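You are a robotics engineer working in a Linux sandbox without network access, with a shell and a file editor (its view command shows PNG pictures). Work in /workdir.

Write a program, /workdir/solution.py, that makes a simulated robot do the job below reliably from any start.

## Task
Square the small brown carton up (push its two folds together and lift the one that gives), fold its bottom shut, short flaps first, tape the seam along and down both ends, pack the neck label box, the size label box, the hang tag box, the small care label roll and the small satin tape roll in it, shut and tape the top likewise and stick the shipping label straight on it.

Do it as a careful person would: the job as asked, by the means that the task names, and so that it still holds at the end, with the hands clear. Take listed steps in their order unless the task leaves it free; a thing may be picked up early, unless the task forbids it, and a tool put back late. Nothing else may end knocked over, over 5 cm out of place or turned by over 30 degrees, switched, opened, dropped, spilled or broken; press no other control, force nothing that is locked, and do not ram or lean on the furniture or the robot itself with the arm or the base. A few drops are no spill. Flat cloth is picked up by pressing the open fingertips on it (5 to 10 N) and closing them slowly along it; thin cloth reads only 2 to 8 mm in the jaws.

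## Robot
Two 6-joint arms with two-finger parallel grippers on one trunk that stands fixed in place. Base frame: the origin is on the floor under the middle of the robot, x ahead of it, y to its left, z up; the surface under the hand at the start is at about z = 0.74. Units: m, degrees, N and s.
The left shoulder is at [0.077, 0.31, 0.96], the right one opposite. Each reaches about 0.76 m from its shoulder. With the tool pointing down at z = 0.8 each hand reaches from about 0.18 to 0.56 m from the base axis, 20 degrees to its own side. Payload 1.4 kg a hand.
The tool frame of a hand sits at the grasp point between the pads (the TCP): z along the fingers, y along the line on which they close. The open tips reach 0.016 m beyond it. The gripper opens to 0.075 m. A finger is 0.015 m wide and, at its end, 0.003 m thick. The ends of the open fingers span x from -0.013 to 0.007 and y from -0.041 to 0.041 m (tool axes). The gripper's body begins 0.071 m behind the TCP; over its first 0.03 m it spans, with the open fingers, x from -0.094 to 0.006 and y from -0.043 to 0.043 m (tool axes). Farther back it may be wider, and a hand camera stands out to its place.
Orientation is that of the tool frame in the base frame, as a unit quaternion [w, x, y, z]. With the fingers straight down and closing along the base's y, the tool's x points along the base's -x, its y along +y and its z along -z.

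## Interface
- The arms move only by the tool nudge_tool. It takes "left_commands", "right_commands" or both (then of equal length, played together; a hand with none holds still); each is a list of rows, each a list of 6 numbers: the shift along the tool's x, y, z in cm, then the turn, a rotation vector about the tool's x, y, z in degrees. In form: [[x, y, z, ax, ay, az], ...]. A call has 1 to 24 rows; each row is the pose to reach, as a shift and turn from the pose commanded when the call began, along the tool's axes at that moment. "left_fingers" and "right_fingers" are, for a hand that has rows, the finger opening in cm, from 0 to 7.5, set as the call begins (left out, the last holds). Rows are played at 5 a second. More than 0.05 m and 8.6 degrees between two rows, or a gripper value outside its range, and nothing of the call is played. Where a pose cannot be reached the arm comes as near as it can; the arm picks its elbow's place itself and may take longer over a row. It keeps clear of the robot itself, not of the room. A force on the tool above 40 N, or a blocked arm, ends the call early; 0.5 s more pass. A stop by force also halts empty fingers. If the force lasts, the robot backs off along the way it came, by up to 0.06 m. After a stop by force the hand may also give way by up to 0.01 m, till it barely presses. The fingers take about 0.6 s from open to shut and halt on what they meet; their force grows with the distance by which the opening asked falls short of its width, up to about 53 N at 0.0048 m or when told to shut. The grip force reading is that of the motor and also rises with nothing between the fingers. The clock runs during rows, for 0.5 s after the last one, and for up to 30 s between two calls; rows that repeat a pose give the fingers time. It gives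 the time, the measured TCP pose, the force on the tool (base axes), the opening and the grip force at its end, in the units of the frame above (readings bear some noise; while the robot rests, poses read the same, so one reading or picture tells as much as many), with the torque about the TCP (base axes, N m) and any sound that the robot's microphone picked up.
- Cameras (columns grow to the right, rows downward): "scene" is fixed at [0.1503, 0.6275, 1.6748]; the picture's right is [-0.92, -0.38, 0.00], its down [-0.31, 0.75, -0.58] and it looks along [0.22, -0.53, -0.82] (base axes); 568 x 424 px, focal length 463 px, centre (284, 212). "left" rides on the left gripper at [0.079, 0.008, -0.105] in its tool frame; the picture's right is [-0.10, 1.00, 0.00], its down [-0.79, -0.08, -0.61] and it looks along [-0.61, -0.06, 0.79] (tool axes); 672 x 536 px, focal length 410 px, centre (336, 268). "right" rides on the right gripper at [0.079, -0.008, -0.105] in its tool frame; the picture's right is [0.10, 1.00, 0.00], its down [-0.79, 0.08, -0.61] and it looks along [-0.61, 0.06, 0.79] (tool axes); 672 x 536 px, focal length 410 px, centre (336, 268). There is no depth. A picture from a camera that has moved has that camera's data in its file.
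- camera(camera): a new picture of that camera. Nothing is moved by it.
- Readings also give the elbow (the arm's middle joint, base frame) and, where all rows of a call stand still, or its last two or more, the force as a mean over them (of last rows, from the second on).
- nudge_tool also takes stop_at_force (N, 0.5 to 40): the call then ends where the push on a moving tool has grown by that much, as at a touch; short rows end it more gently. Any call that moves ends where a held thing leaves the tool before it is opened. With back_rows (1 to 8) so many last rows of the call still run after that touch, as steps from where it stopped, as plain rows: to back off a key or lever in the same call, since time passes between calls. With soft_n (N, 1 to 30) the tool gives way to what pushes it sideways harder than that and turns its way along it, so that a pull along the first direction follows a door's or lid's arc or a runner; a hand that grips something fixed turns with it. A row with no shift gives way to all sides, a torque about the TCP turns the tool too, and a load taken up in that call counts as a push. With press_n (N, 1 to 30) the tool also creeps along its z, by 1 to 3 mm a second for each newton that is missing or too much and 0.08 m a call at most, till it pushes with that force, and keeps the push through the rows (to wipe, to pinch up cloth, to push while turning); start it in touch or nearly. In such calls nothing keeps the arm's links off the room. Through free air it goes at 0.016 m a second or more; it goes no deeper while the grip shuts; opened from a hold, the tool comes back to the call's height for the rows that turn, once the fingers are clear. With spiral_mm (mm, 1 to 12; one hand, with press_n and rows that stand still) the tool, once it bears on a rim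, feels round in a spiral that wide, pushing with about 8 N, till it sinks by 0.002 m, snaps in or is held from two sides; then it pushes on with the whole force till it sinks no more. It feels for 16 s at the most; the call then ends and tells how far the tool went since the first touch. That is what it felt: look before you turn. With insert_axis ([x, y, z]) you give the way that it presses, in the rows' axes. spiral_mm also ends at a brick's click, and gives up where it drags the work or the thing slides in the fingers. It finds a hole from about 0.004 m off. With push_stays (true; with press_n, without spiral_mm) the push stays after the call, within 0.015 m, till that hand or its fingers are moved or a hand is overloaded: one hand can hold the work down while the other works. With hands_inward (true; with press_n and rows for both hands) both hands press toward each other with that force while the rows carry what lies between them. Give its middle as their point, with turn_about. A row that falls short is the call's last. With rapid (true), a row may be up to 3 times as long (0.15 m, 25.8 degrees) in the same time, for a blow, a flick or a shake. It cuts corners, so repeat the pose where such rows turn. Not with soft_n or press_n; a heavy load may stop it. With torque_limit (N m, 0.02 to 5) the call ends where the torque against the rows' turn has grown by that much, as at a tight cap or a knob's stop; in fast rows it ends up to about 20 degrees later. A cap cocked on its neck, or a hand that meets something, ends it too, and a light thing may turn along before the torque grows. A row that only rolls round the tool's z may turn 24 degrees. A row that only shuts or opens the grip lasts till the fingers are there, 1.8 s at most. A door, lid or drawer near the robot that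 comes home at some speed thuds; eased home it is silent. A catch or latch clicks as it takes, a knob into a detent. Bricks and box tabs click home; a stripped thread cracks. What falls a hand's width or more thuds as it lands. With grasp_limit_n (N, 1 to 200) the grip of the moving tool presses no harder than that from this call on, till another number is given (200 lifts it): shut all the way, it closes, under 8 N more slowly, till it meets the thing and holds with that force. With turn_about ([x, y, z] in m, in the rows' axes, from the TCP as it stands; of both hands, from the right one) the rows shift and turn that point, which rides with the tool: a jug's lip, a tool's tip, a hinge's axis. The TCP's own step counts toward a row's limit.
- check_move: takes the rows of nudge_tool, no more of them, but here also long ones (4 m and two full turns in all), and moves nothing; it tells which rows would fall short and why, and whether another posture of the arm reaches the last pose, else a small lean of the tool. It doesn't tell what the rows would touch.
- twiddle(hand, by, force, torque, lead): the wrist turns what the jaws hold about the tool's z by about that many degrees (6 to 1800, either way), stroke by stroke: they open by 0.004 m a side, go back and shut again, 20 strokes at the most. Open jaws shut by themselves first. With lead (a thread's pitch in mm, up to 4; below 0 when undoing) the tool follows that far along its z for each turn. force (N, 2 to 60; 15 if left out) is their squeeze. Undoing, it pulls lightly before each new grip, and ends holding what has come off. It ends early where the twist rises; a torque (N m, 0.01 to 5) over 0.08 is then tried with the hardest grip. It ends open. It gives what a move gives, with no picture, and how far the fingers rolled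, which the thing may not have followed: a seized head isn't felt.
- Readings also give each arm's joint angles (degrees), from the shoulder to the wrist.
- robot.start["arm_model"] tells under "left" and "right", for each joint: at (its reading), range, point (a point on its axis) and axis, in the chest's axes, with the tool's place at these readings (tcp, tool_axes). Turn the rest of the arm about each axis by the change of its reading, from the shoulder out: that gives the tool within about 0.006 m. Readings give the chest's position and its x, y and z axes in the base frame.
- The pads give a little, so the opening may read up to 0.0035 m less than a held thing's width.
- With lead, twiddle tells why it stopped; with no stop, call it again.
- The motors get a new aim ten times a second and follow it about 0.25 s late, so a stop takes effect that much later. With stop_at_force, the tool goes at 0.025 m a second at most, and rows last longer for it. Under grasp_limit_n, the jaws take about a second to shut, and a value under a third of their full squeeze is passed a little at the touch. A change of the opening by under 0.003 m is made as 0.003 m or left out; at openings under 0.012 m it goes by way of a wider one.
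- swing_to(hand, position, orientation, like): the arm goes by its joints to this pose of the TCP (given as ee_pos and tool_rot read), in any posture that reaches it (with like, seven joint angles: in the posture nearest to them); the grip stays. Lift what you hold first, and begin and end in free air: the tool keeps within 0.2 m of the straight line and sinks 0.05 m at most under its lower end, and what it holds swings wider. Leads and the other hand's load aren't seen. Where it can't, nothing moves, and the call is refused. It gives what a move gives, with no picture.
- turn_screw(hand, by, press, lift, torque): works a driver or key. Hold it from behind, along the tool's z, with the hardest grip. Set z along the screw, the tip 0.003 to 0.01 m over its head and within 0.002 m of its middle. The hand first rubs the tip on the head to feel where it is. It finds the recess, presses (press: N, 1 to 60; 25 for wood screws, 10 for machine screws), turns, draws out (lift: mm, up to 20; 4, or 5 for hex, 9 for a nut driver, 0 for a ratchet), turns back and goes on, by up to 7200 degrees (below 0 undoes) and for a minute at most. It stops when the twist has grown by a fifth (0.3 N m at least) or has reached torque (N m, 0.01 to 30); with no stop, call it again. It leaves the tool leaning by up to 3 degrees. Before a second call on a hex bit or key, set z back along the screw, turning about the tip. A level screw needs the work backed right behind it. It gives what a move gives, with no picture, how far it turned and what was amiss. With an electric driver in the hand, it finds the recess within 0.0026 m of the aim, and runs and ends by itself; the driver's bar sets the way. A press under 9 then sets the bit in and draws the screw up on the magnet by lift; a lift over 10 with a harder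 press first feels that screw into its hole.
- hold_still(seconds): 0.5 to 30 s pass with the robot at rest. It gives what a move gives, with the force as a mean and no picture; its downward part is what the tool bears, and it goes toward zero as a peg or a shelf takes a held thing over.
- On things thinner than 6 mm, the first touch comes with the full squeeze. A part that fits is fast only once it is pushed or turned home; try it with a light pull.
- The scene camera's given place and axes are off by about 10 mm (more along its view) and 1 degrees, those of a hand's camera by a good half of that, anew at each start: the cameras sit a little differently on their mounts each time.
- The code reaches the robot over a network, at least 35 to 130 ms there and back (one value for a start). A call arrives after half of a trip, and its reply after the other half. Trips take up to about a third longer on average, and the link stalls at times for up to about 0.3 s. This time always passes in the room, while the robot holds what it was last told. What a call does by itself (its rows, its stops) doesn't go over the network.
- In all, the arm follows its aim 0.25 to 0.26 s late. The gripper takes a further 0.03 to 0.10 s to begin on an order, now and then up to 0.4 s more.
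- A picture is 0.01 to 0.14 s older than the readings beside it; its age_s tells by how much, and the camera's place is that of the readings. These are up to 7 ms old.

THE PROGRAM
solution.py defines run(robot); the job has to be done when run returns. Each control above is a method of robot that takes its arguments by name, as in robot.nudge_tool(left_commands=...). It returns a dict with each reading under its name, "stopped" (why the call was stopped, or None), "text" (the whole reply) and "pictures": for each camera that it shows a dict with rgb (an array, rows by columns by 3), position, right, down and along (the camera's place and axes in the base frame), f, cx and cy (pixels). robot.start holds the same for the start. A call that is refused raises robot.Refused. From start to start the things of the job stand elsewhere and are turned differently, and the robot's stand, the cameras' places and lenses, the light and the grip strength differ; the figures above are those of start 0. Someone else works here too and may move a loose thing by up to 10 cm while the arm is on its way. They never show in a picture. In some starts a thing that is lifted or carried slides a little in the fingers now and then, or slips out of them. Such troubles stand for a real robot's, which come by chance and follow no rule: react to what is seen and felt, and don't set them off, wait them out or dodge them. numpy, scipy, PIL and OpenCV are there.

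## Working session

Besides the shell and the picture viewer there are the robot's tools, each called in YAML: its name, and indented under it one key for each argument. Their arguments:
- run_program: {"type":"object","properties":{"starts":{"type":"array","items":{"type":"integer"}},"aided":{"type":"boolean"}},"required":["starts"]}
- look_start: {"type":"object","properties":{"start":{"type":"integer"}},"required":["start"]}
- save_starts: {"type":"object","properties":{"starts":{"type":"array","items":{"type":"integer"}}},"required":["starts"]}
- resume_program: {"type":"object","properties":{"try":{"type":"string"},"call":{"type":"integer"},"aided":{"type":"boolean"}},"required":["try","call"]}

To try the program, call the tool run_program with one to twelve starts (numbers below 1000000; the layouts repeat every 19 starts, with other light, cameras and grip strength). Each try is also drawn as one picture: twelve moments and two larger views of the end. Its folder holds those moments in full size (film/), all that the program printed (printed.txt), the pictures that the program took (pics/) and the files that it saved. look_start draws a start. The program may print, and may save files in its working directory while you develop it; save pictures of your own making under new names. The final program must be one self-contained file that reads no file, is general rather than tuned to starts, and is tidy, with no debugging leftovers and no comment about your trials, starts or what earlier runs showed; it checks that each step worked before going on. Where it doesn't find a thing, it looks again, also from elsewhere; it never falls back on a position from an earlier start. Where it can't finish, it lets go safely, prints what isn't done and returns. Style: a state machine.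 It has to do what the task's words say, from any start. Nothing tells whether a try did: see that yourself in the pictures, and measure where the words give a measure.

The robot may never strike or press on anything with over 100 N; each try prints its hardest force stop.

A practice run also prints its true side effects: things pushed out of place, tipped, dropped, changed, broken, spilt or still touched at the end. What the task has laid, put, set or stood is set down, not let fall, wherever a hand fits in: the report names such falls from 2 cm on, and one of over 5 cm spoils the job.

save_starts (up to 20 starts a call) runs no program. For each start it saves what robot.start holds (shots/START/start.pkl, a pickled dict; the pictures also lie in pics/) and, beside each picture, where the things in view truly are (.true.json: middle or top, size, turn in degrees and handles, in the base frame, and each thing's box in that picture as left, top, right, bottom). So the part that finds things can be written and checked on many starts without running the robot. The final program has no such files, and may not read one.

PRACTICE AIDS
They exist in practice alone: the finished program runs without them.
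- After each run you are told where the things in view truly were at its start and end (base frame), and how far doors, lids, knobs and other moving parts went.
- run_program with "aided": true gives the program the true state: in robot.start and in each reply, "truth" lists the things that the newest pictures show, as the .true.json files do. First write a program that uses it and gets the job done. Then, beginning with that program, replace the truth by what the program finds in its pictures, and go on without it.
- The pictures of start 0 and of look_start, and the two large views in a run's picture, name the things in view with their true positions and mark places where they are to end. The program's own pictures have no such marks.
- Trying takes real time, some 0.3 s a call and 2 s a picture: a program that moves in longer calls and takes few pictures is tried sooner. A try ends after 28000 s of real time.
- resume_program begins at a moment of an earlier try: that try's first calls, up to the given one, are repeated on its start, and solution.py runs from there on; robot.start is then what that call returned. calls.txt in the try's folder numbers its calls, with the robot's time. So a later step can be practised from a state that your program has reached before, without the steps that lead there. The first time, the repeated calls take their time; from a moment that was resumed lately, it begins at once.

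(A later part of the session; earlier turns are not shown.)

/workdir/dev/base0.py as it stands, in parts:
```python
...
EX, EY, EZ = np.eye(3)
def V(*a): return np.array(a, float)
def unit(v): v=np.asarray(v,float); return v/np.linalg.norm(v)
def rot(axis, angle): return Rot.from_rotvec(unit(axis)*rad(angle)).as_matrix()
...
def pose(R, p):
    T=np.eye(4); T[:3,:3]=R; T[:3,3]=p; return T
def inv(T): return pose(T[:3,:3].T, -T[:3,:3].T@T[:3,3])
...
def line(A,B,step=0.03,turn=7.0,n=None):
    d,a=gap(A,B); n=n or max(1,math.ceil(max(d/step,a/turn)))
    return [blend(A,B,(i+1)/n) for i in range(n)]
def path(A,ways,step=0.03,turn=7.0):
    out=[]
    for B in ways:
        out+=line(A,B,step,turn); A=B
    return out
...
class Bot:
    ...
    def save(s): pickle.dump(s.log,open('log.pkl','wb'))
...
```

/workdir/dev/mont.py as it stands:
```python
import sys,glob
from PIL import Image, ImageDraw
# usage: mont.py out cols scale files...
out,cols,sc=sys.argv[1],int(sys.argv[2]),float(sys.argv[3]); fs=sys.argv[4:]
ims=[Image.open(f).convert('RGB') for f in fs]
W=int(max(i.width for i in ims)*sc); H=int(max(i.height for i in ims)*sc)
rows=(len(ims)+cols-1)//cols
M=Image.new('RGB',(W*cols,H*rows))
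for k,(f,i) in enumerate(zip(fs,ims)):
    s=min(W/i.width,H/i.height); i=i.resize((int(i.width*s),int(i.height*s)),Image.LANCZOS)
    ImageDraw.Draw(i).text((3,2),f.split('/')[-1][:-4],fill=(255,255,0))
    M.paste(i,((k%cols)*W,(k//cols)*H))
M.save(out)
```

```bash
cd /workdir; cat dev/base0.py; cat dev/ctl.py; cat solution.py
```

```text
"""Exploration library."""
import math, pickle, os
import numpy as np
from scipy.spatial.transform import Rotation as Rot
rad, deg = np.radians, np.degrees
EX, EY, EZ = np.eye(3)
def V(*a): return np.array(a, float)
def unit(v): v=np.asarray(v,float); return v/np.linalg.norm(v)
def rot(axis, angle): return Rot.from_rotvec(unit(axis)*rad(angle)).as_matrix()
def rotvec(R): return Rot.from_matrix(R).as_rotvec()
def pose(R, p):
    T=np.eye(4); T[:3,:3]=R; T[:3,3]=p; return T
def inv(T): return pose(T[:3,:3].T, -T[:3,:3].T@T[:3,3])
def frame(z, x):
    z=unit(z); x=unit(np.asarray(x,float)-np.dot(x,z)*z); return np.column_stack([x,np.cross(z,x),z])
def q2R(q): return Rot.from_quat([q[1],q[2],q[3],q[0]]).as_matrix()
def R2q(R):
    q=Rot.from_matrix(R).as_quat(); return [float(q[3]),float(q[0]),float(q[1]),float(q[2])]
def down(yaw=0, pitch=0, roll=0):
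    """tool down; yaw about z; pitch>0 leans the tips away (along yaw direction); roll>0 leans tips to the left"""
    return rot(EZ,yaw)@rot(EY,-pitch)@rot(EX,roll)@np.diag([-1.,1,-1])
def shift(T,d): T=T.copy(); T[:3,3]+=d; return T
def blend(A,B,t):
    return pose(A[:3,:3]@Rot.from_rotvec(t*rotvec(A[:3,:3].T@B[:3,:3])).as_matrix(), A[:3,3]*(1-t)+B[:3,3]*t)
def gap(A,B): return np.linalg.norm(A[:3,3]-B[:3,3]), deg(np.linalg.norm(rotvec(A[:3,:3].T@B[:3,:3])))
def line(A,B,step=0.03,turn=7.0,n=None):
    d,a=gap(A,B); n=n or max(1,math.ceil(max(d/step,a/turn)))
    return [blend(A,B,(i+1)/n) for i in range(n)]
def path(A,ways,step=0.03,turn=7.0):
    out=[]
    for B in ways:
        out+=line(A,B,step,turn); A=B
    return out
LO=V(-148,-88,2,-88,2,-118); HI=V(173,118,175,88,178,118)
L0,L1,L2,L3,LA,LB,BEND=0.02,0.264,0.2522,0.0726,0.16774,0.04397,13.77
def fk_all(side,q):
    s=1 if side=='left' else -1
    yaw=-s*rad(q[0]); r=V(math.cos(yaw),math.sin(yaw),0); n=V(-r[1],r[0],0)
    d=lambda a: r*math.sin(rad(a))+EZ*math.cos(rad(a))
    B=V(0.06,s*0.3,0.96); S=B+L0*r; E=S+L1*d(q[1]); F=E+L2*d(q[1]+q[2]-BEND)
    u=d(q[1]+q[2]+q[3]); w=d(q[1]+q[2]+q[3]+90); W=F+L3*u
    b=s*rad(q[4]-90); z=u*math.cos(b)+n*math.sin(b); y0=np.cross(z,w)
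    c=-s*rad(q[5]); x=w*math.cos(c)+y0*math.sin(c)
    T=pose(np.column_stack([x,np.cross(z,x),z]), W+LA*z+LB*x)
    axes=[-s*EZ,n,n,n,-s*w,-s*z]; pts=[B,S,E,F,W,W]
    return T,axes,pts
def fk(side,q): return fk_all(side,q)[0]
def jac(side,q):
    T,axes,pts=fk_all(side,q)
    return np.array([np.r_[np.cross(a,T[:3,3]-p),a] for a,p in zip(axes,pts)]).T
def ik(side,T):
    s=1 if side=='left' else -1
    x,z,p=T[:3,0],T[:3,2],T[:3,3]
    W=p-LA*z-LB*x-V(0.06,s*0.3,0.96)
    yaw=math.atan2(W[1],W[0]); r=V(math.cos(yaw),math.sin(yaw),0); n=V(-r[1],r[0],0)
    b=math.asin(np.clip(z@n,-1,1)); a=math.atan2(z@r,z[2])%(2*math.pi)
    fr=W@r-L0-L3*math.sin(a); fz=W[2]-L3*math.cos(a)
    c=(fr*fr+fz*fz-L1*L1-L2*L2)/(2*L1*L2)
    if abs(c)>1: return None
    e=math.acos(c); q2=math.atan2(fr,fz)-math.atan2(L2*math.sin(e),L1+L2*c)
    w=r*math.cos(a)-EZ*math.sin(a)
    q6=-s*math.atan2(x@np.cross(z,w),x@w)
    q3=deg(e)+BEND
    return V(-s*deg(yaw),deg(q2),q3,deg(a)-deg(q2)-q3,90+s*deg(b),deg(q6))
def margin(side,T):
    q=ik(side,T)
    if q is None: return -99
    return min(np.min(q-LO),np.min(HI-q),q[2]-BEND-8)
SIDES=('left','right')
class Bot:
    def __init__(s,robot,cmd=None):
        s.robot=robot; s.log=[]; s.take(robot.start)
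        s.cmd={h:s.meas[h].copy() for h in SIDES}; s.n=0
    def take(s,r):
        if 'truth' in r: s.truth={t['name'].replace('small brown carton','c'):t for t in r['truth']}
        if 'left_ee_pos' not in r: return
        s.r=r; s.t=r['time_s']
        s.meas={h:pose(q2R(r[h+'_tool_rot']),r[h+'_ee_pos']) for h in SIDES}
        s.q={h:np.delete(np.array(r[h+'_joint angles']),2) for h in SIDES}
        s.F={h:np.array(r.get(h+'_mean force',r[h+'_wrist_force'])) for h in SIDES}
        s.M={h:np.array(r[h+'_moment']) for h in SIDES}
        s.w={h:r[h+'_grip_width'] for h in SIDES}
    def note(s):
        s.log.append({h:(s.cmd[h].copy(),s.meas[h].copy(),s.q[h].copy(),s.F[h].copy(),s.M[h].copy()) for h in SIDES})
    def swing(s,h,T):
        r=s.robot.swing_to(hand=h,position=[float(v) for v in T[:3,3]],orientation=R2q(T[:3,:3]))
        s.take(r); s.cmd[h]=T.copy()
        if r['stopped']: print('swing stopped',r['stopped'])
        s.note(); return r
    def rows(s,h,poses):
        I=inv(s.cmd[h]); out=[]
        for P in poses:
            D=I@P; out.append([float(v) for v in np.r_[D[:3,3]*100,deg(rotvec(D[:3,:3]))]])
        return out
    def play(s,left=None,right=None,lf=None,rf=None,**kw):
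        P={h:list(p) for h,p in (('left',left),('right',right)) if p is not None}
        for h,f in (('left',lf),('right',rf)):
            if f is not None and h not in P: P[h]=[s.cmd[h]]
        n=max(len(p) for p in P.values())
        for h in P:
            P[h]+=[P[h][-1]]*(n-len(P[h]))
            m=min(margin(h,T) for T in P[h])
            if m<0: print('!! margin',h,round(m,1),[ (i,None if ik(h,T) is None else ik(h,T).round()) for i,T in enumerate(P[h]) if margin(h,T)<0][:1])
        for i in range(0,n,24):
            a={h+'_commands':s.rows(h,P[h][i:i+24]) for h in P}
            if i==0:
                if lf is not None: a['left_fingers']=lf*100
                if rf is not None: a['right_fingers']=rf*100
            r=s.robot.nudge_tool(**a,**kw); s.take(r)
            for h in P: s.cmd[h]=P[h][i:i+24][-1].copy()
            extra=[l for l in r['text'].split('\n') if not l.startswith(('left_','right_','chest','time_s')) and 'joints allow' not in l]
            if extra: print('  >',extra)
            if r['stopped']: return r
            s.note()
        return r
    def go(s,left=None,right=None,step=0.03,turn=7.0,**kw):
        a={}
        for h,T in (('left',left),('right',right)):
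            if T is not None: a[h]=path(s.cmd[h],T if isinstance(T,list) else [T],step,turn)
        return s.play(**a,**kw)
    def pic(s,cam):
        r=s.robot.camera(camera=cam); s.take(r); return r['pictures'][cam]
    def wait(s,t=0.5):
        r=s.robot.hold_still(seconds=t); s.take(r); s.note(); return r
    def show(s,tag='',hands=SIDES):
        for h in hands:
            print(f'{tag} t={s.t} {h[0]} p={s.meas[h][:3,3].round(4)} err_mm={((s.meas[h]-s.cmd[h])[:3,3]*1000).round(1)} rot={deg(rotvec(s.meas[h][:3,:3]@s.cmd[h][:3,:3].T)).round(1)} F={s.F[h].round(1)} M={s.M[h].round(2)} w={s.w[h]}')
    def save(s): pickle.dump(s.log,open('log.pkl','wb'))
CAMP={'left':V(0.079,0.008,-0.105),'right':V(0.079,-0.008,-0.105)}
CAMR={'left':frame(V(-.61,-.06,.79),V(-.10,1,0)),'right':frame(V(-.61,.06,.79),V(.10,1,0))}
def look(h,target,R,dist,u=336,v=150):
    ray=unit(V((u-336)/410.,(v-268)/410.,1))
    c=np.asarray(target)-dist*(R@CAMR[h]@ray)
    return pose(R,c-R@CAMP[h])
"""Exploration controller with calibration and friction feed-forward."""
from base0 import *
np.set_printoptions(suppress=True,precision=4,linewidth=200)
def pert(T,x): return T@pose(Rot.from_rotvec(rad(x[3:6])).as_matrix(),np.asarray(x[:3])/1000)
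def grav(h,q):
    T,ax,pts=fk_all(h,q)
    B,S,E,F,W,_=pts
    ms=[(1,(S+E)/2,1.47),(2,(E+F)/2,0.98),(3,(F+W)/2,0.47),(4,W+0.03*T[:3,2],0.4),(5,W+0.09*T[:3,2],0.6)]
    return np.array([sum((c-pts[j])[0]*9.81*m*ax[j][1]-(c-pts[j])[1]*9.81*m*ax[j][0] for k,c,m in ms if k>=j) for j in range(6)])
KP=V(80,80,80,10,10,10)
class Arm:
    def __init__(s,h,cal):
        s.h=h; s.off=np.array(cal['off']); s.mount=np.array(cal['mount'])
        s.B=shift(np.eye(4),V(.35,0,.8))@pert(np.eye(4),np.array(cal['base']))@shift(np.eye(4),-V(.35,0,.8))
        s.dir=np.zeros(6); s.trim=np.zeros(6); s.push=np.zeros(6); s.load=None
    def fk(s,q): return s.B@fk(s.h,q+s.off)
    def ik(s,T):
        q=ik(s.h,inv(s.B)@T); return None if q is None else q-s.off
    def margin(s,T):
        q=s.ik(T)
        return -99 if q is None else min(np.min(q-LO),np.min(HI-q),q[2]-BEND-8)
    def give(s,q,push):
        w=push.copy()
        if s.load is not None:
            m,c=s.load; f=V(0,0,9.81*m); w+=np.r_[f,np.cross(fk(s.h,q+s.off)[:3,:3]@c,f)]
        return deg(jac(s.h,q+s.off).T@w/KP)
    def band(s,q):
        G=np.abs(grav(s.h,q)); return V(.48,.38+.11*G[1],1.02,.72+.26*G[3],.92,.76)
class Bot:
    def __init__(s,robot,cal,state=None):
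        s.robot=robot; s.arm={h:Arm(h,cal[h]) for h in SIDES}; s.truth={}; s.hist=[]
        s.take(robot.start); s.calls=0
        for h,a in s.arm.items():
            a.cmd=s.read[h].copy(); a.aim=s.q[h].copy()
        if state:
            s.calls=state['calls']
            for h,a in s.arm.items(): a.cmd,a.aim,a.dir,a.trim,a.push,a.load=state[h]
            s.q,s.T,s.F,s.M,s.w,s.t=state['meas']
    def mark(s):
        s.calls+=1
        st={h:(a.cmd.copy(),a.aim.copy(),a.dir.copy(),a.trim.copy(),a.push.copy(),a.load) for h,a in s.arm.items()}
        st['calls']=s.calls; st['meas']=(s.q,s.T,s.F,s.M,s.w,s.t); st['truth']=s.truth
        os.makedirs('st',exist_ok=True); pickle.dump(st,open(f'st/{s.calls}.pkl','wb'))
    def goal(s,h): return s.arm[h].fk(s.arm[h].aim)
    def take(s,r):
        if 'truth' in r: s.truth={**s.truth,**{t['name'].replace('small brown carton','c'):t for t in r['truth']}}; s.seen=[t['name'].replace('small brown carton','c') for t in r['truth']]
        if 'left_ee_pos' not in r:
            if not hasattr(s,'q'): s.read={h:np.eye(4) for h in SIDES}; s.q={h:np.zeros(6) for h in SIDES}
            return
        s.r=r; s.t=r['time_s']
        s.read={h:pose(q2R(r[h+'_tool_rot']),r[h+'_ee_pos']) for h in SIDES}
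        s.q={h:np.delete(np.array(r[h+'_joint angles']),2) for h in SIDES}
        s.T={h:s.arm[h].fk(s.q[h]) for h in SIDES}
        s.F={h:np.array(r.get(h+'_mean force',r[h+'_wrist_force'])) for h in SIDES}
        s.M={h:np.array(r[h+'_moment']) for h in SIDES}
        s.w={h:r[h+'_grip_width'] for h in SIDES}
    def swing(s,h,T):
        a=s.arm[h]; q=a.ik(T); N=fk(h,q); q0=s.q[h]
        r=s.robot.swing_to(hand=h,position=[float(v) for v in N[:3,3]],orientation=R2q(N[:3,:3]))
        s.take(r); a.cmd=N; a.aim=s.q[h].copy(); a.dir=np.clip((q-s.q[h])/a.band(q),-1,1); a.trim[:]=0; a.push[:]=0
        if r['stopped']: print('swing stopped',r['stopped'])
        s.mark(); return r
    def play(s,left=None,right=None,lf=None,rf=None,**kw):
        P={h:list(p) for h,p in (('left',left),('right',right)) if p is not None}
        for h,f in (('left',lf),('right',rf)):
            if f is not None and h not in P: P[h]=[s.goal(h)]
        n=max(len(p) for p in P.values()); Q={}
        for h in P:
            a=s.arm[h]; P[h]+=[P[h][-1]]*(n-len(P[h])); Q[h]=[a.ik(T) for T in P[h]]
            bad=[(i,None if q is None else q.round()) for i,(q,T) in enumerate(zip(Q[h],P[h])) if a.margin(T)<0]
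            if bad: raise RuntimeError(f'{h} unreachable {bad[:2]} of {n}')
        return s.joints(Q,lf,rf,**kw)
    def joints(s,Q,lf=None,rf=None,lp=None,rp=None,**kw):
        P0={h:s.arm[h].push.copy() for h in Q}
        for h,p in (('left',lp),('right',rp)):
            if p is not None: s.arm[h].push=np.r_[p,0,0,0][:6]
        N=len(next(iter(Q.values())))
        rows=[]; last={h:(s.arm[h].cmd,s.arm[h].aim,s.arm[h].dir) for h in Q}
        for k in range(len(next(iter(Q.values())))):
            new={}
            for h in Q:
                a=s.arm[h]; q=Q[h][k]; d=np.clip(last[h][2]+(q-last[h][1])/0.08,-1,1)
                new[h]=(fk(h,np.clip(q+a.band(q)*d+a.trim+a.give(q,P0[h]+(a.push-P0[h])*(k+1)/N),LO+.2,HI-.2)),q,d)
            m=max(math.ceil(max(gap(last[h][0],new[h][0])[0]/.049,gap(last[h][0],new[h][0])[1]/8.5,1e-6)) for h in Q)
            for i in range(1,m): rows.append({h:(blend(last[h][0],new[h][0],i/m),last[h][1]+(new[h][1]-last[h][1])*i/m,new[h][2]) for h in Q})
            rows.append(new); last=new
        for i in range(0,len(rows),24):
            part=rows[i:i+24]; args={}
            for h in Q:
                I=inv(s.arm[h].cmd)
                args[h+'_commands']=[[float(v) for v in np.r_[(I@r[h][0])[:3,3]*100,deg(rotvec((I@r[h][0])[:3,:3]))]] for r in part]
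            if i==0:
                if lf is not None: args['left_fingers']=lf*100
                if rf is not None: args['right_fingers']=rf*100
            r=s.robot.nudge_tool(**args,**kw); s.take(r)
            for h in Q: s.arm[h].cmd,s.arm[h].aim,s.arm[h].dir=part[-1][h]
            extra=[l for l in r['text'].split('\n') if not l.startswith(('left_','right_','chest','time_s')) and 'joints allow' not in l]
            if extra: print(f'  >{s.calls+1}',extra)
            if r['stopped'] or any('reach' in e for e in extra):
                s.mark()
                for h in Q: s.swing(h,s.T[h])
                r['stopped']=r['stopped'] or 'short'
                return r
            s.mark()
        return r
    def go(s,left=None,right=None,step=0.03,turn=6.5,**kw):
        a={}
        W={h:[s.goal(h)]+(T if isinstance(T,list) else [T]) for h,T in (('left',left),('right',right)) if T is not None}
        m=max(len(w) for w in W.values())
        for h in W: W[h]+=[W[h][-1]]*(m-len(W[h])); a[h]=[]
        for k in range(1,m):
            n=max(len(line(W[h][k-1],W[h][k],step,turn)) for h in W)
            for h in W: a[h]+=line(W[h][k-1],W[h][k],n=n)
        return s.play(**a,**kw)
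    def jgo(s,left=None,right=None,lf=None,rf=None,speed=1.0,**kw):
        G={h:s.arm[h].ik(T) for h,T in (('left',left),('right',right)) if T is not None}
        n=2
        for h,q in G.items():
            if q is None or s.arm[h].margin(s.arm[h].fk(q))<0: raise RuntimeError(f'{h} unreachable {q}')
            X=[fk(h,s.arm[h].aim+(q-s.arm[h].aim)*t) for t in np.linspace(0,1,6)]
            n=max(n,math.ceil(5*max(max(gap(A,B)[0]/.04,gap(A,B)[1]/7.5) for A,B in zip(X,X[1:]))/speed)+1)
        ts=np.minimum(np.arange(1,n+1)/(n-.6),1)
        return s.joints({h:[s.arm[h].aim+(q-s.arm[h].aim)*t for t in ts] for h,q in G.items()},lf,rf,**kw)
    def settle(s,*hands):
        Q={}
        for h in hands:
            a=s.arm[h]; e=a.aim-s.q[h]; flip=(e*a.dir<0)&(abs(e)>.15); same=(e*a.dir>=0)&(abs(e)>.1)
            a.trim=a.trim+e*same; a.dir=np.where(flip,np.sign(e),a.dir); Q[h]=[a.aim]
        s.joints(Q)
    def pic(s,cam):
        r=s.robot.camera(camera=cam); s.take(r); p=r['pictures'][cam]
        T0=pose(np.column_stack([p['right'],p['down'],p['along']]),p['position'])
        if cam!='scene': T0=pert(s.arm[cam].fk(s.q[cam])@inv(fk(cam,s.q[cam]))@T0,s.arm[cam].mount)
        p['T']=T0; s.mark(); pickle.dump((cam,T0,p['f'],s.T,{k:s.truth[k] for k in getattr(s,'seen',[])}),open(f'st/pic{s.calls}.pkl','wb')); return p
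    def wait(s,t=0.5):
        r=s.robot.hold_still(seconds=t); s.take(r); s.mark(); return r
    def show(s,tag='',hands=SIDES):
        for h in hands:
            G=s.goal(h)
            print(f'#{s.calls} {tag} t={s.t} {h[0]} p={s.T[h][:3,3].round(3)} err={((s.T[h]-G)[:3,3]*1000).round(1)} dq={(s.q[h]-s.arm[h].aim).round(1)} F={s.F[h].round(1)} M={s.M[h].round(2)} w={s.w[h]}')
    def carton(s,tag='',cams=('scene',)):
        seen={} if cams else {k:s.truth[k] for k in s.seen}
        for c in cams:
            s.pic(c); seen.update({k:s.truth[k] for k in s.seen})
        c=seen.get('c')
        ab=lambda k:''.join(w[0] for w in k.split()[1:3])
        print(f'#{s.calls} {tag} t={s.t}',c and (c['centre'],c['yaw'],c['tilt']),' '.join(f"{ab(k)}={t['now']:.1f}" for k,t in sorted(seen.items()) if 'now' in t))
CAL7={'left':dict(off=[0.33,-0.23,0.56,4.54,1.49,-3.31],mount=[3.43,-7.72,-9.17,-0.5,0.07,-0.25],base=[18.73,-3.23,-2.3,0.83,-1.19,-0.21]),
      'right':dict(off=[0.09,-0.27,0.3,-0.82,0.42,0.1],mount=[2.09,2.66,1.55,-0.48,-0.42,-0.53],base=[-1.67,-1.22,1.97,-0.17,-0.53,0.0])}
def tip(R,p): return pose(R,p-R[:,2]*.016+R[:,0]*.003)
def resume(robot,run,call,cal=CAL7):
    st=pickle.load(open(f'/workdir/runs/{run}/st/{call}.pkl','rb')); b=Bot(robot,cal,st); b.truth={**st['truth'],**b.truth}; return b
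def view(b,h,target,direction,dist,v=130,near=None,mm=5):
    """reachable tool pose whose camera sees target at row v from the given direction"""
    a=b.arm[h]; best=None; d=unit(direction); q0=a.aim if near is None else near
    for vv in (v,v-50,v+50):
      ray=CAMR[h]@unit(V(0,(vv-268)/410.,1)); F=frame(ray,EX)
      for spin in range(0,360,10):
        R=rot(d,spin)@frame(d,V(.3,.2,1))@F.T; T=look(h,target,R,dist,v=vv)
        m=a.margin(T)
        if m<mm or T[2,3]<.83: continue
        c=np.abs(a.ik(T)-q0).max()-2*min(m,20)+abs(vv-v)*.5
        if best is None or c<best[0]: best=(c,T)
    return None if best is None else best[1]
import sys; sys.path.insert(0,'/workdir/dev')
from ctl import *
def run(robot):
    b=Bot(robot,CAL7)
    for h in SIDES: b.swing(h,shift(b.T[h],V(0,0,.005)))
    G=pose(rot(EZ,11),V(.435,-.449,.769)); P=lambda x,y,z:(G@V(x,y,z,1))[:3]
    for t,d,dist in ((P(0,0,0),V(.1,0,-1),.33),(P(.11,-.02,0),V(.1,0,-1),.24),(P(.11,-.02,0),V(.3,-.7,-1),.22),(P(.11,-.02,0),V(.4,.7,-1),.22),(P(.11,-.02,0),V(.25,.3,-1),.22),(P(-.07,0,0),V(.2,-.7,-1),.25),(P(-.07,0,0),V(.2,.7,-1),.25)):
        T=view(b,'right',t,d,dist)
        if T is None: print('none',d); continue
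        b.jgo(right=shift(b.goal('right'),V(-.02,0,.02)) if b.arm['right'].margin(shift(b.goal('right'),V(-.02,0,.02)))>0 else T)
        b.jgo(right=T); b.wait(); b.pic('right'); b.show('',['right'])
    print(b.truth['red tape gun'])
```

```bash
cd /workdir; ls runs/011_start7/pics runs/011_start7/st; python3 dev/mont.py tmp/m.png 3 1 runs/011_start7/pics/*_right.png; python3 -c "
from PIL import Image; print(Image.open('tmp/m.png').size)"
```

```text
runs/011_start7/pics:
000_left.json
000_left.png
000_right.json
000_right.png
000_scene.json
000_scene.png
007_right.json
007_right.png
012_right.json
012_right.png
016_right.json
016_right.png
023_right.json
023_right.png
028_right.json
028_right.png
032_right.json
032_right.png
037_right.json
037_right.png

runs/011_start7/st:
1.pkl
10.pkl
11.pkl
12.pkl
13.pkl
14.pkl
15.pkl
16.pkl
17.pkl
18.pkl
19.pkl
2.pkl
20.pkl
21.pkl
22.pkl
23.pkl
24.pkl
25.pkl
26.pkl
27.pkl
28.pkl
29.pkl
3.pkl
30.pkl
31.pkl
4.pkl
5.pkl
6.pkl
7.pkl
8.pkl
9.pkl
pic10.pkl
pic14.pkl
pic19.pkl
pic23.pkl
pic27.pkl
pic31.pkl
pic6.pkl
(2016, 1608)
```

View /workdir/tmp/m.png

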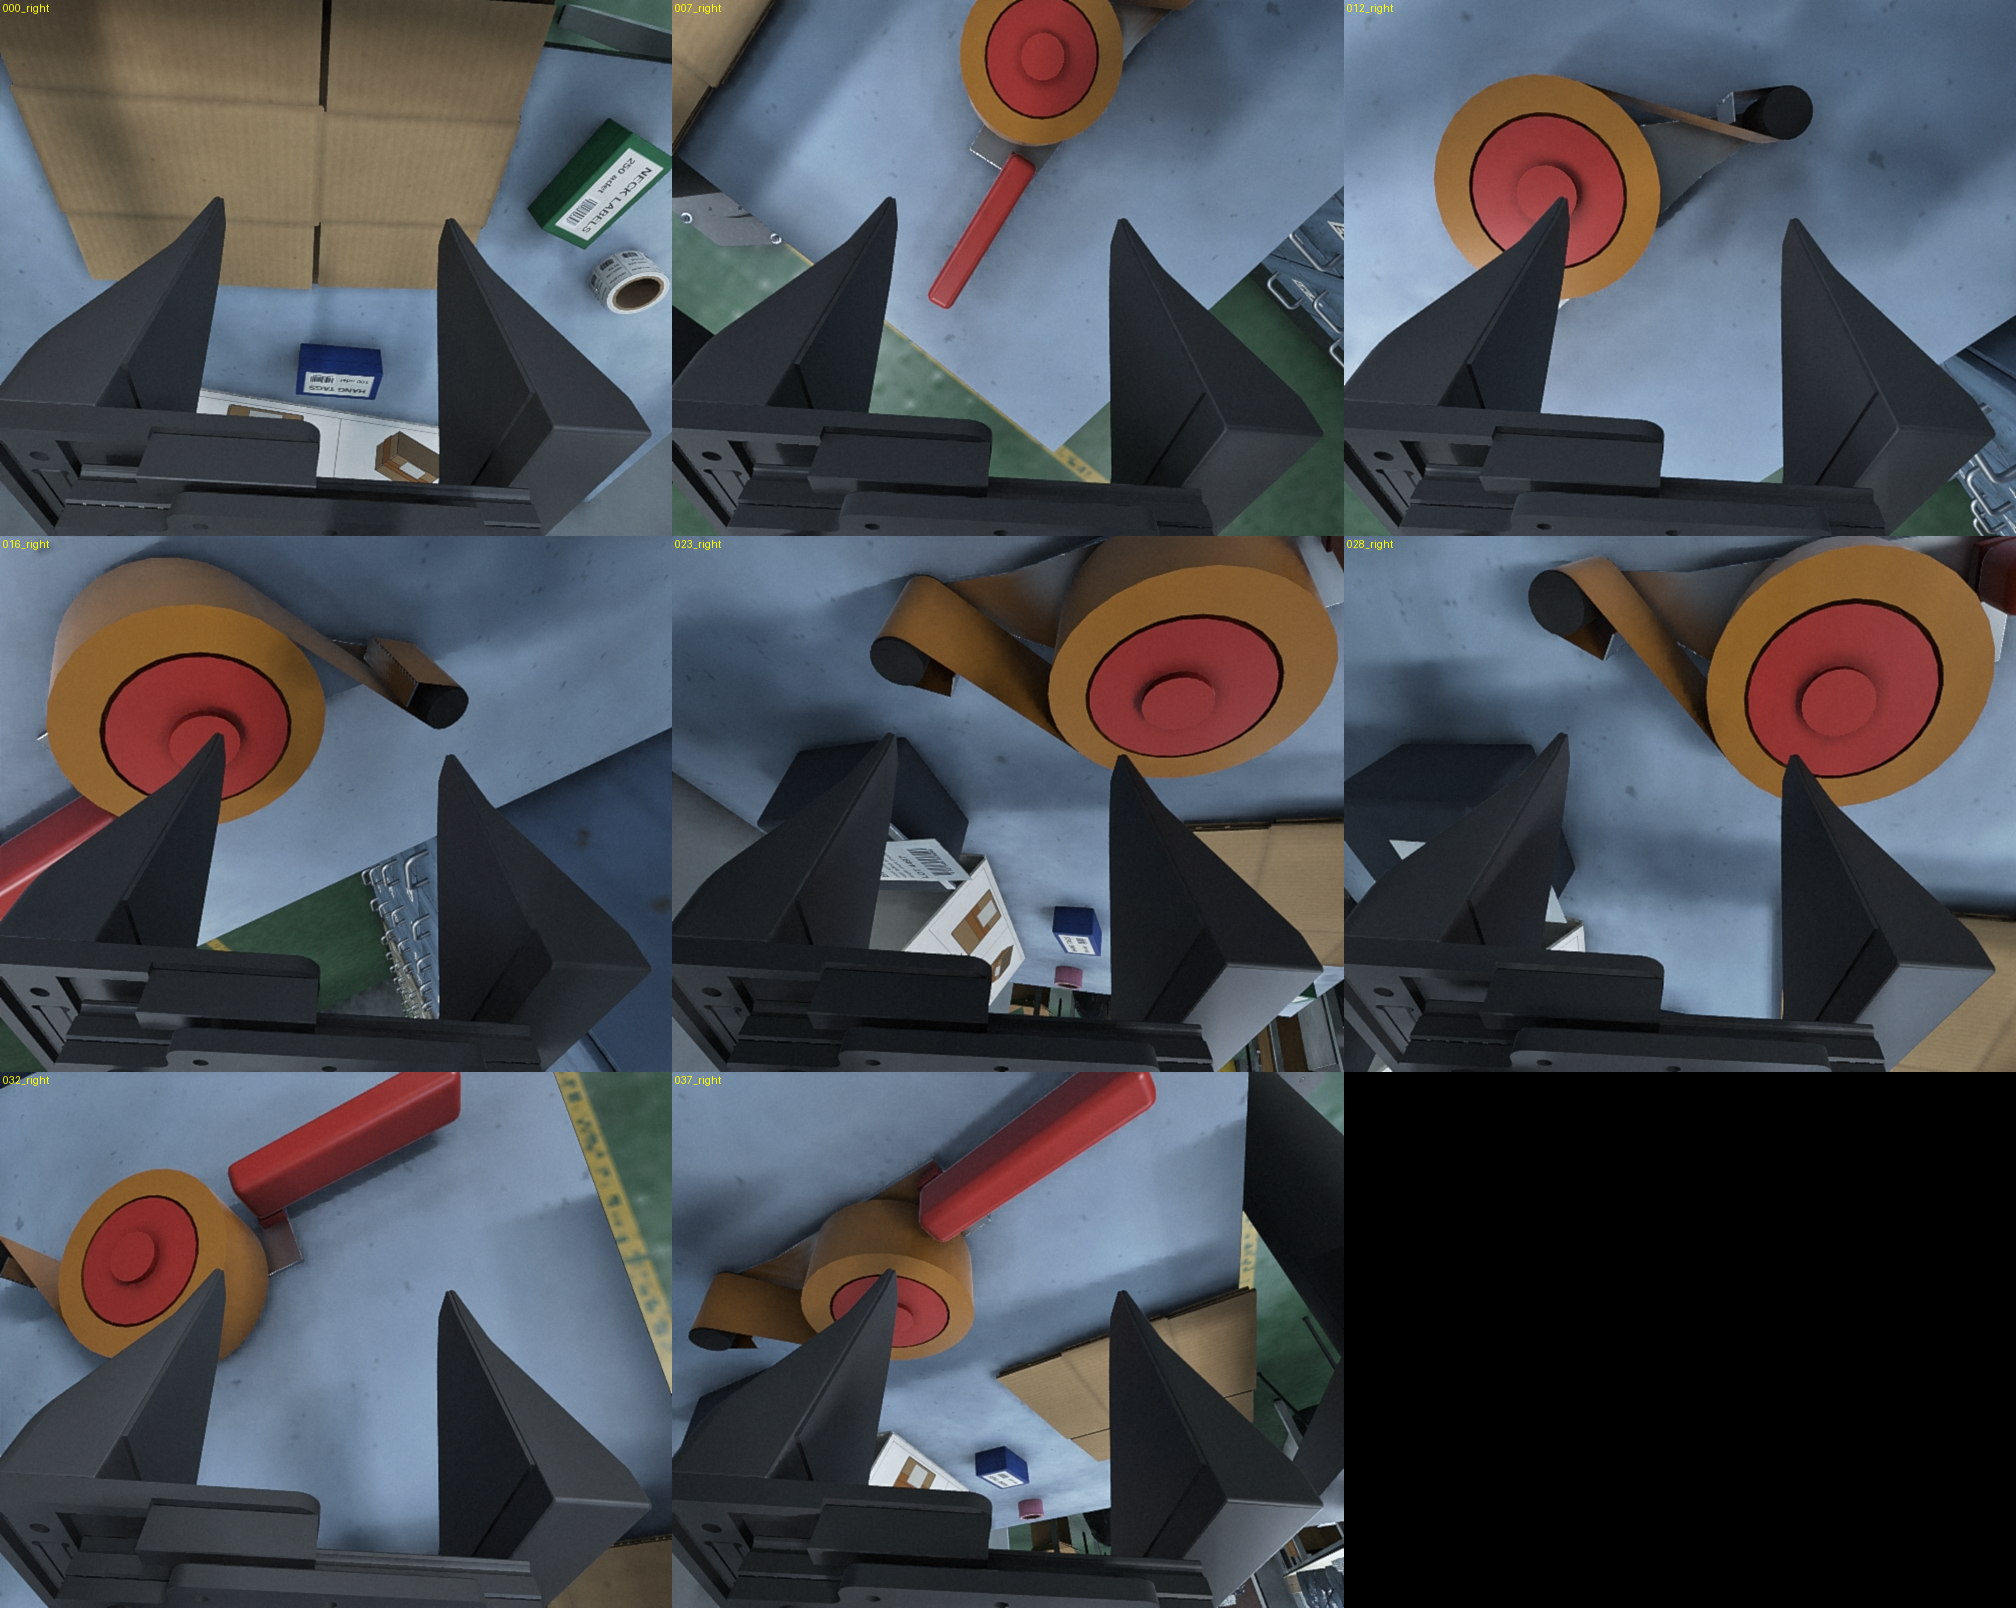

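View /workdir/start0/pics/000_scene.png

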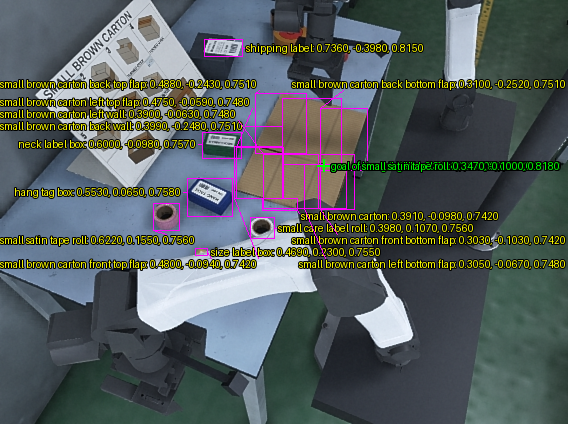

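```bash
cd /workdir; cat > tmp/tri.py <<'E'
import sys; sys.path.insert(0,'/workdir/dev')
from ctl import *
from PIL import Image, ImageDraw
pics={6:'007',10:'012',14:'016',19:'023',23:'028',27:'032',31:'037'}
C={k:pickle.load(open(f'runs/011_start7/st/pic{k}.pkl','rb')) for k in pics}
G=pose(rot(EZ,11),V(.435,-.449,.74))
def tri(obs):
    A=np.zeros((3,3));bb=np.zeros(3);L=[]
    for k,(u,v) in obs.items():
        _,T,f,_,_=C[k]; T=inv(G)@T; d=T[:3,:3]@unit(V((u-336)/f,(v-268)/f,1)); P=np.eye(3)-np.outer(d,d); A+=P; bb+=P@T[:3,3]; L.append((P,T[:3,3]))
    x=np.linalg.solve(A,bb); return (x*1000).round(1),[round(np.linalg.norm(P@(x-o))*1000,1) for P,o in L]
def onz(k,u,v,z):
    _,T,f,_,_=C[k]; T=inv(G)@T; d=T[:3,:3]@V((u-336)/f,(v-268)/f,1); return ((T[:3,3]+d*(z-T[2,3])/d[2])*1000).round(1)
if __name__=='__main__':
    print('roller',tri({10:(441,112),14:(441,170),19:(225,125),23:(213,67)}))
    print('blade',tri({10:(387,122),14:(416,147),19:(279,160),23:(261,123)}))
    print('hub',tri({6:(371,56),10:(202,194),14:(205,206),19:(506,166),23:(495,167),27:(131,185)}))
    print(C[6][4].get('red tape gun'))
    ims=[]
    for k,box in ((10,(340,60,480,170)),(14,(340,85,480,195)),(19,(180,35,320,175)),(23,(170,10,310,150))):
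        ims.append(Image.open(f'runs/011_start7/pics/{pics[k]}_right.png').crop(box).resize(((box[2]-box[0])*5,(box[3]-box[1])*5),Image.BICUBIC).point(lambda v:int(255*(v/255)**.6)))
    W=Image.new('RGB',(1400,1250)); W.paste(ims[0],(0,0));W.paste(ims[1],(700,0));W.paste(ims[2],(0,550));W.paste(ims[3],(700,550)); W.save('tmp/m.png')
E
python3 tmp/tri.py
```

```text
roller (array([144.4, -53. ,  55.8]), [np.float64(1.8), np.float64(1.1), np.float64(0.6), np.float64(1.0)])
blade (array([129. , -30.4,  58.8]), [np.float64(7.0), np.float64(4.7), np.float64(0.4), np.float64(2.5)])
hub (array([37.8,  7.3, 59.4]), [np.float64(1.4), np.float64(2.5), np.float64(1.1), np.float64(2.4), np.float64(1.2), np.float64(0.9)])
{'name': 'red tape gun', 'centre': [0.435, -0.449, 0.769], 'size': [0.307, 0.125, 0.058], 'yaw': 11.0, 'tilt': 0, 'foot_top_z': [0.74, 0.798], 'handles': [[0.347, -0.484, 0.769]]}
```

View /workdir/tmp/m.png

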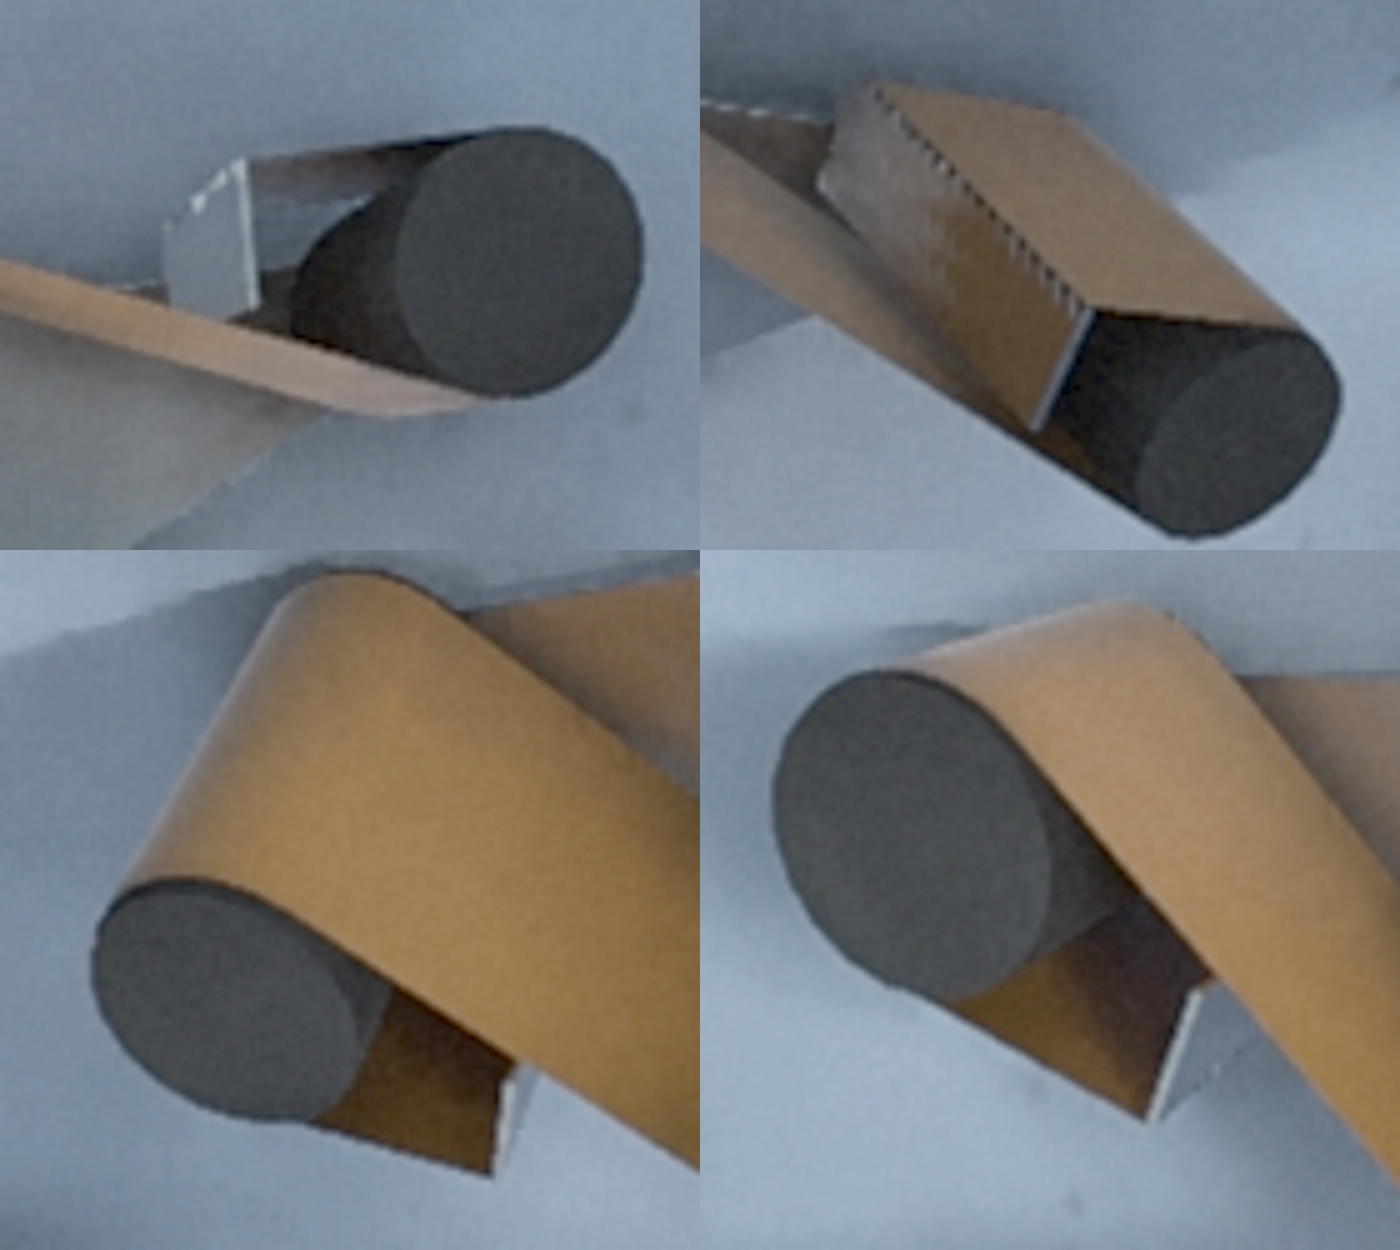

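```bash
cd /workdir; cat > tmp/tri2.py <<'E'
import sys; sys.path.insert(0,'/workdir/tmp')
from tri import *
import cv2
print('tip',tri({10:(388,92),14:(418.4,147.4),19:(279,160),23:(260.4,124.4)}))
print('base',tri({10:(391,121),14:(407.6,170.6)}))
def ortho(k,z,x0=-.17,x1=.17,y0=-.08,y1=.08,s=3000):
    _,T,f,_,_=C[k]; T=inv(inv(G)@T)
    X,Y=np.meshgrid(np.arange(x0,x1,1/s),np.arange(y1,y0,-1/s)); P=np.stack([X,Y,X*0+z,X*0+1],-1)@T.T
    im=cv2.imread(f'runs/011_start7/pics/{pics[k]}_right.png')
    o=cv2.remap(im,(336+f*P[...,0]/P[...,2]).astype('f4'),(268+f*P[...,1]/P[...,2]).astype('f4'),cv2.INTER_CUBIC)
    o=(255*(o/255)**.7).astype('u1')
    for x in np.arange(-.16,.17,.02): cv2.line(o,(int((x-x0)*s),0),(int((x-x0)*s),o.shape[0]),(255,255,0),1); cv2.putText(o,f'{x*1000:.0f}',(int((x-x0)*s),12),0,.4,(0,255,255))
    for y in np.arange(-.08,.08,.02): cv2.line(o,(0,int((y1-y)*s)),(o.shape[1],int((y1-y)*s)),(255,255,0),1); cv2.putText(o,f'{y*1000:.0f}',(0,int((y1-y)*s)),0,.4,(0,255,255))
    cv2.putText(o,f'{k} z={z}',(50,40),0,.7,(0,255,255))
    return o
cv2.imwrite('tmp/m.png',np.vstack([np.hstack([ortho(10,.055),ortho(6,.044)]),np.hstack([ortho(10,.002),ortho(27,.044)]),np.hstack([ortho(6,.002),ortho(31,.044)])]))
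E
python3 tmp/tri2.py
```

```text
tip (array([132.8, -27.5,  57.2]), [np.float64(1.7), np.float64(2.1), np.float64(2.0), np.float64(0.6)])
base (array([124.7, -35.6,  61.3]), [np.float64(0.1), np.float64(0.1)])
```

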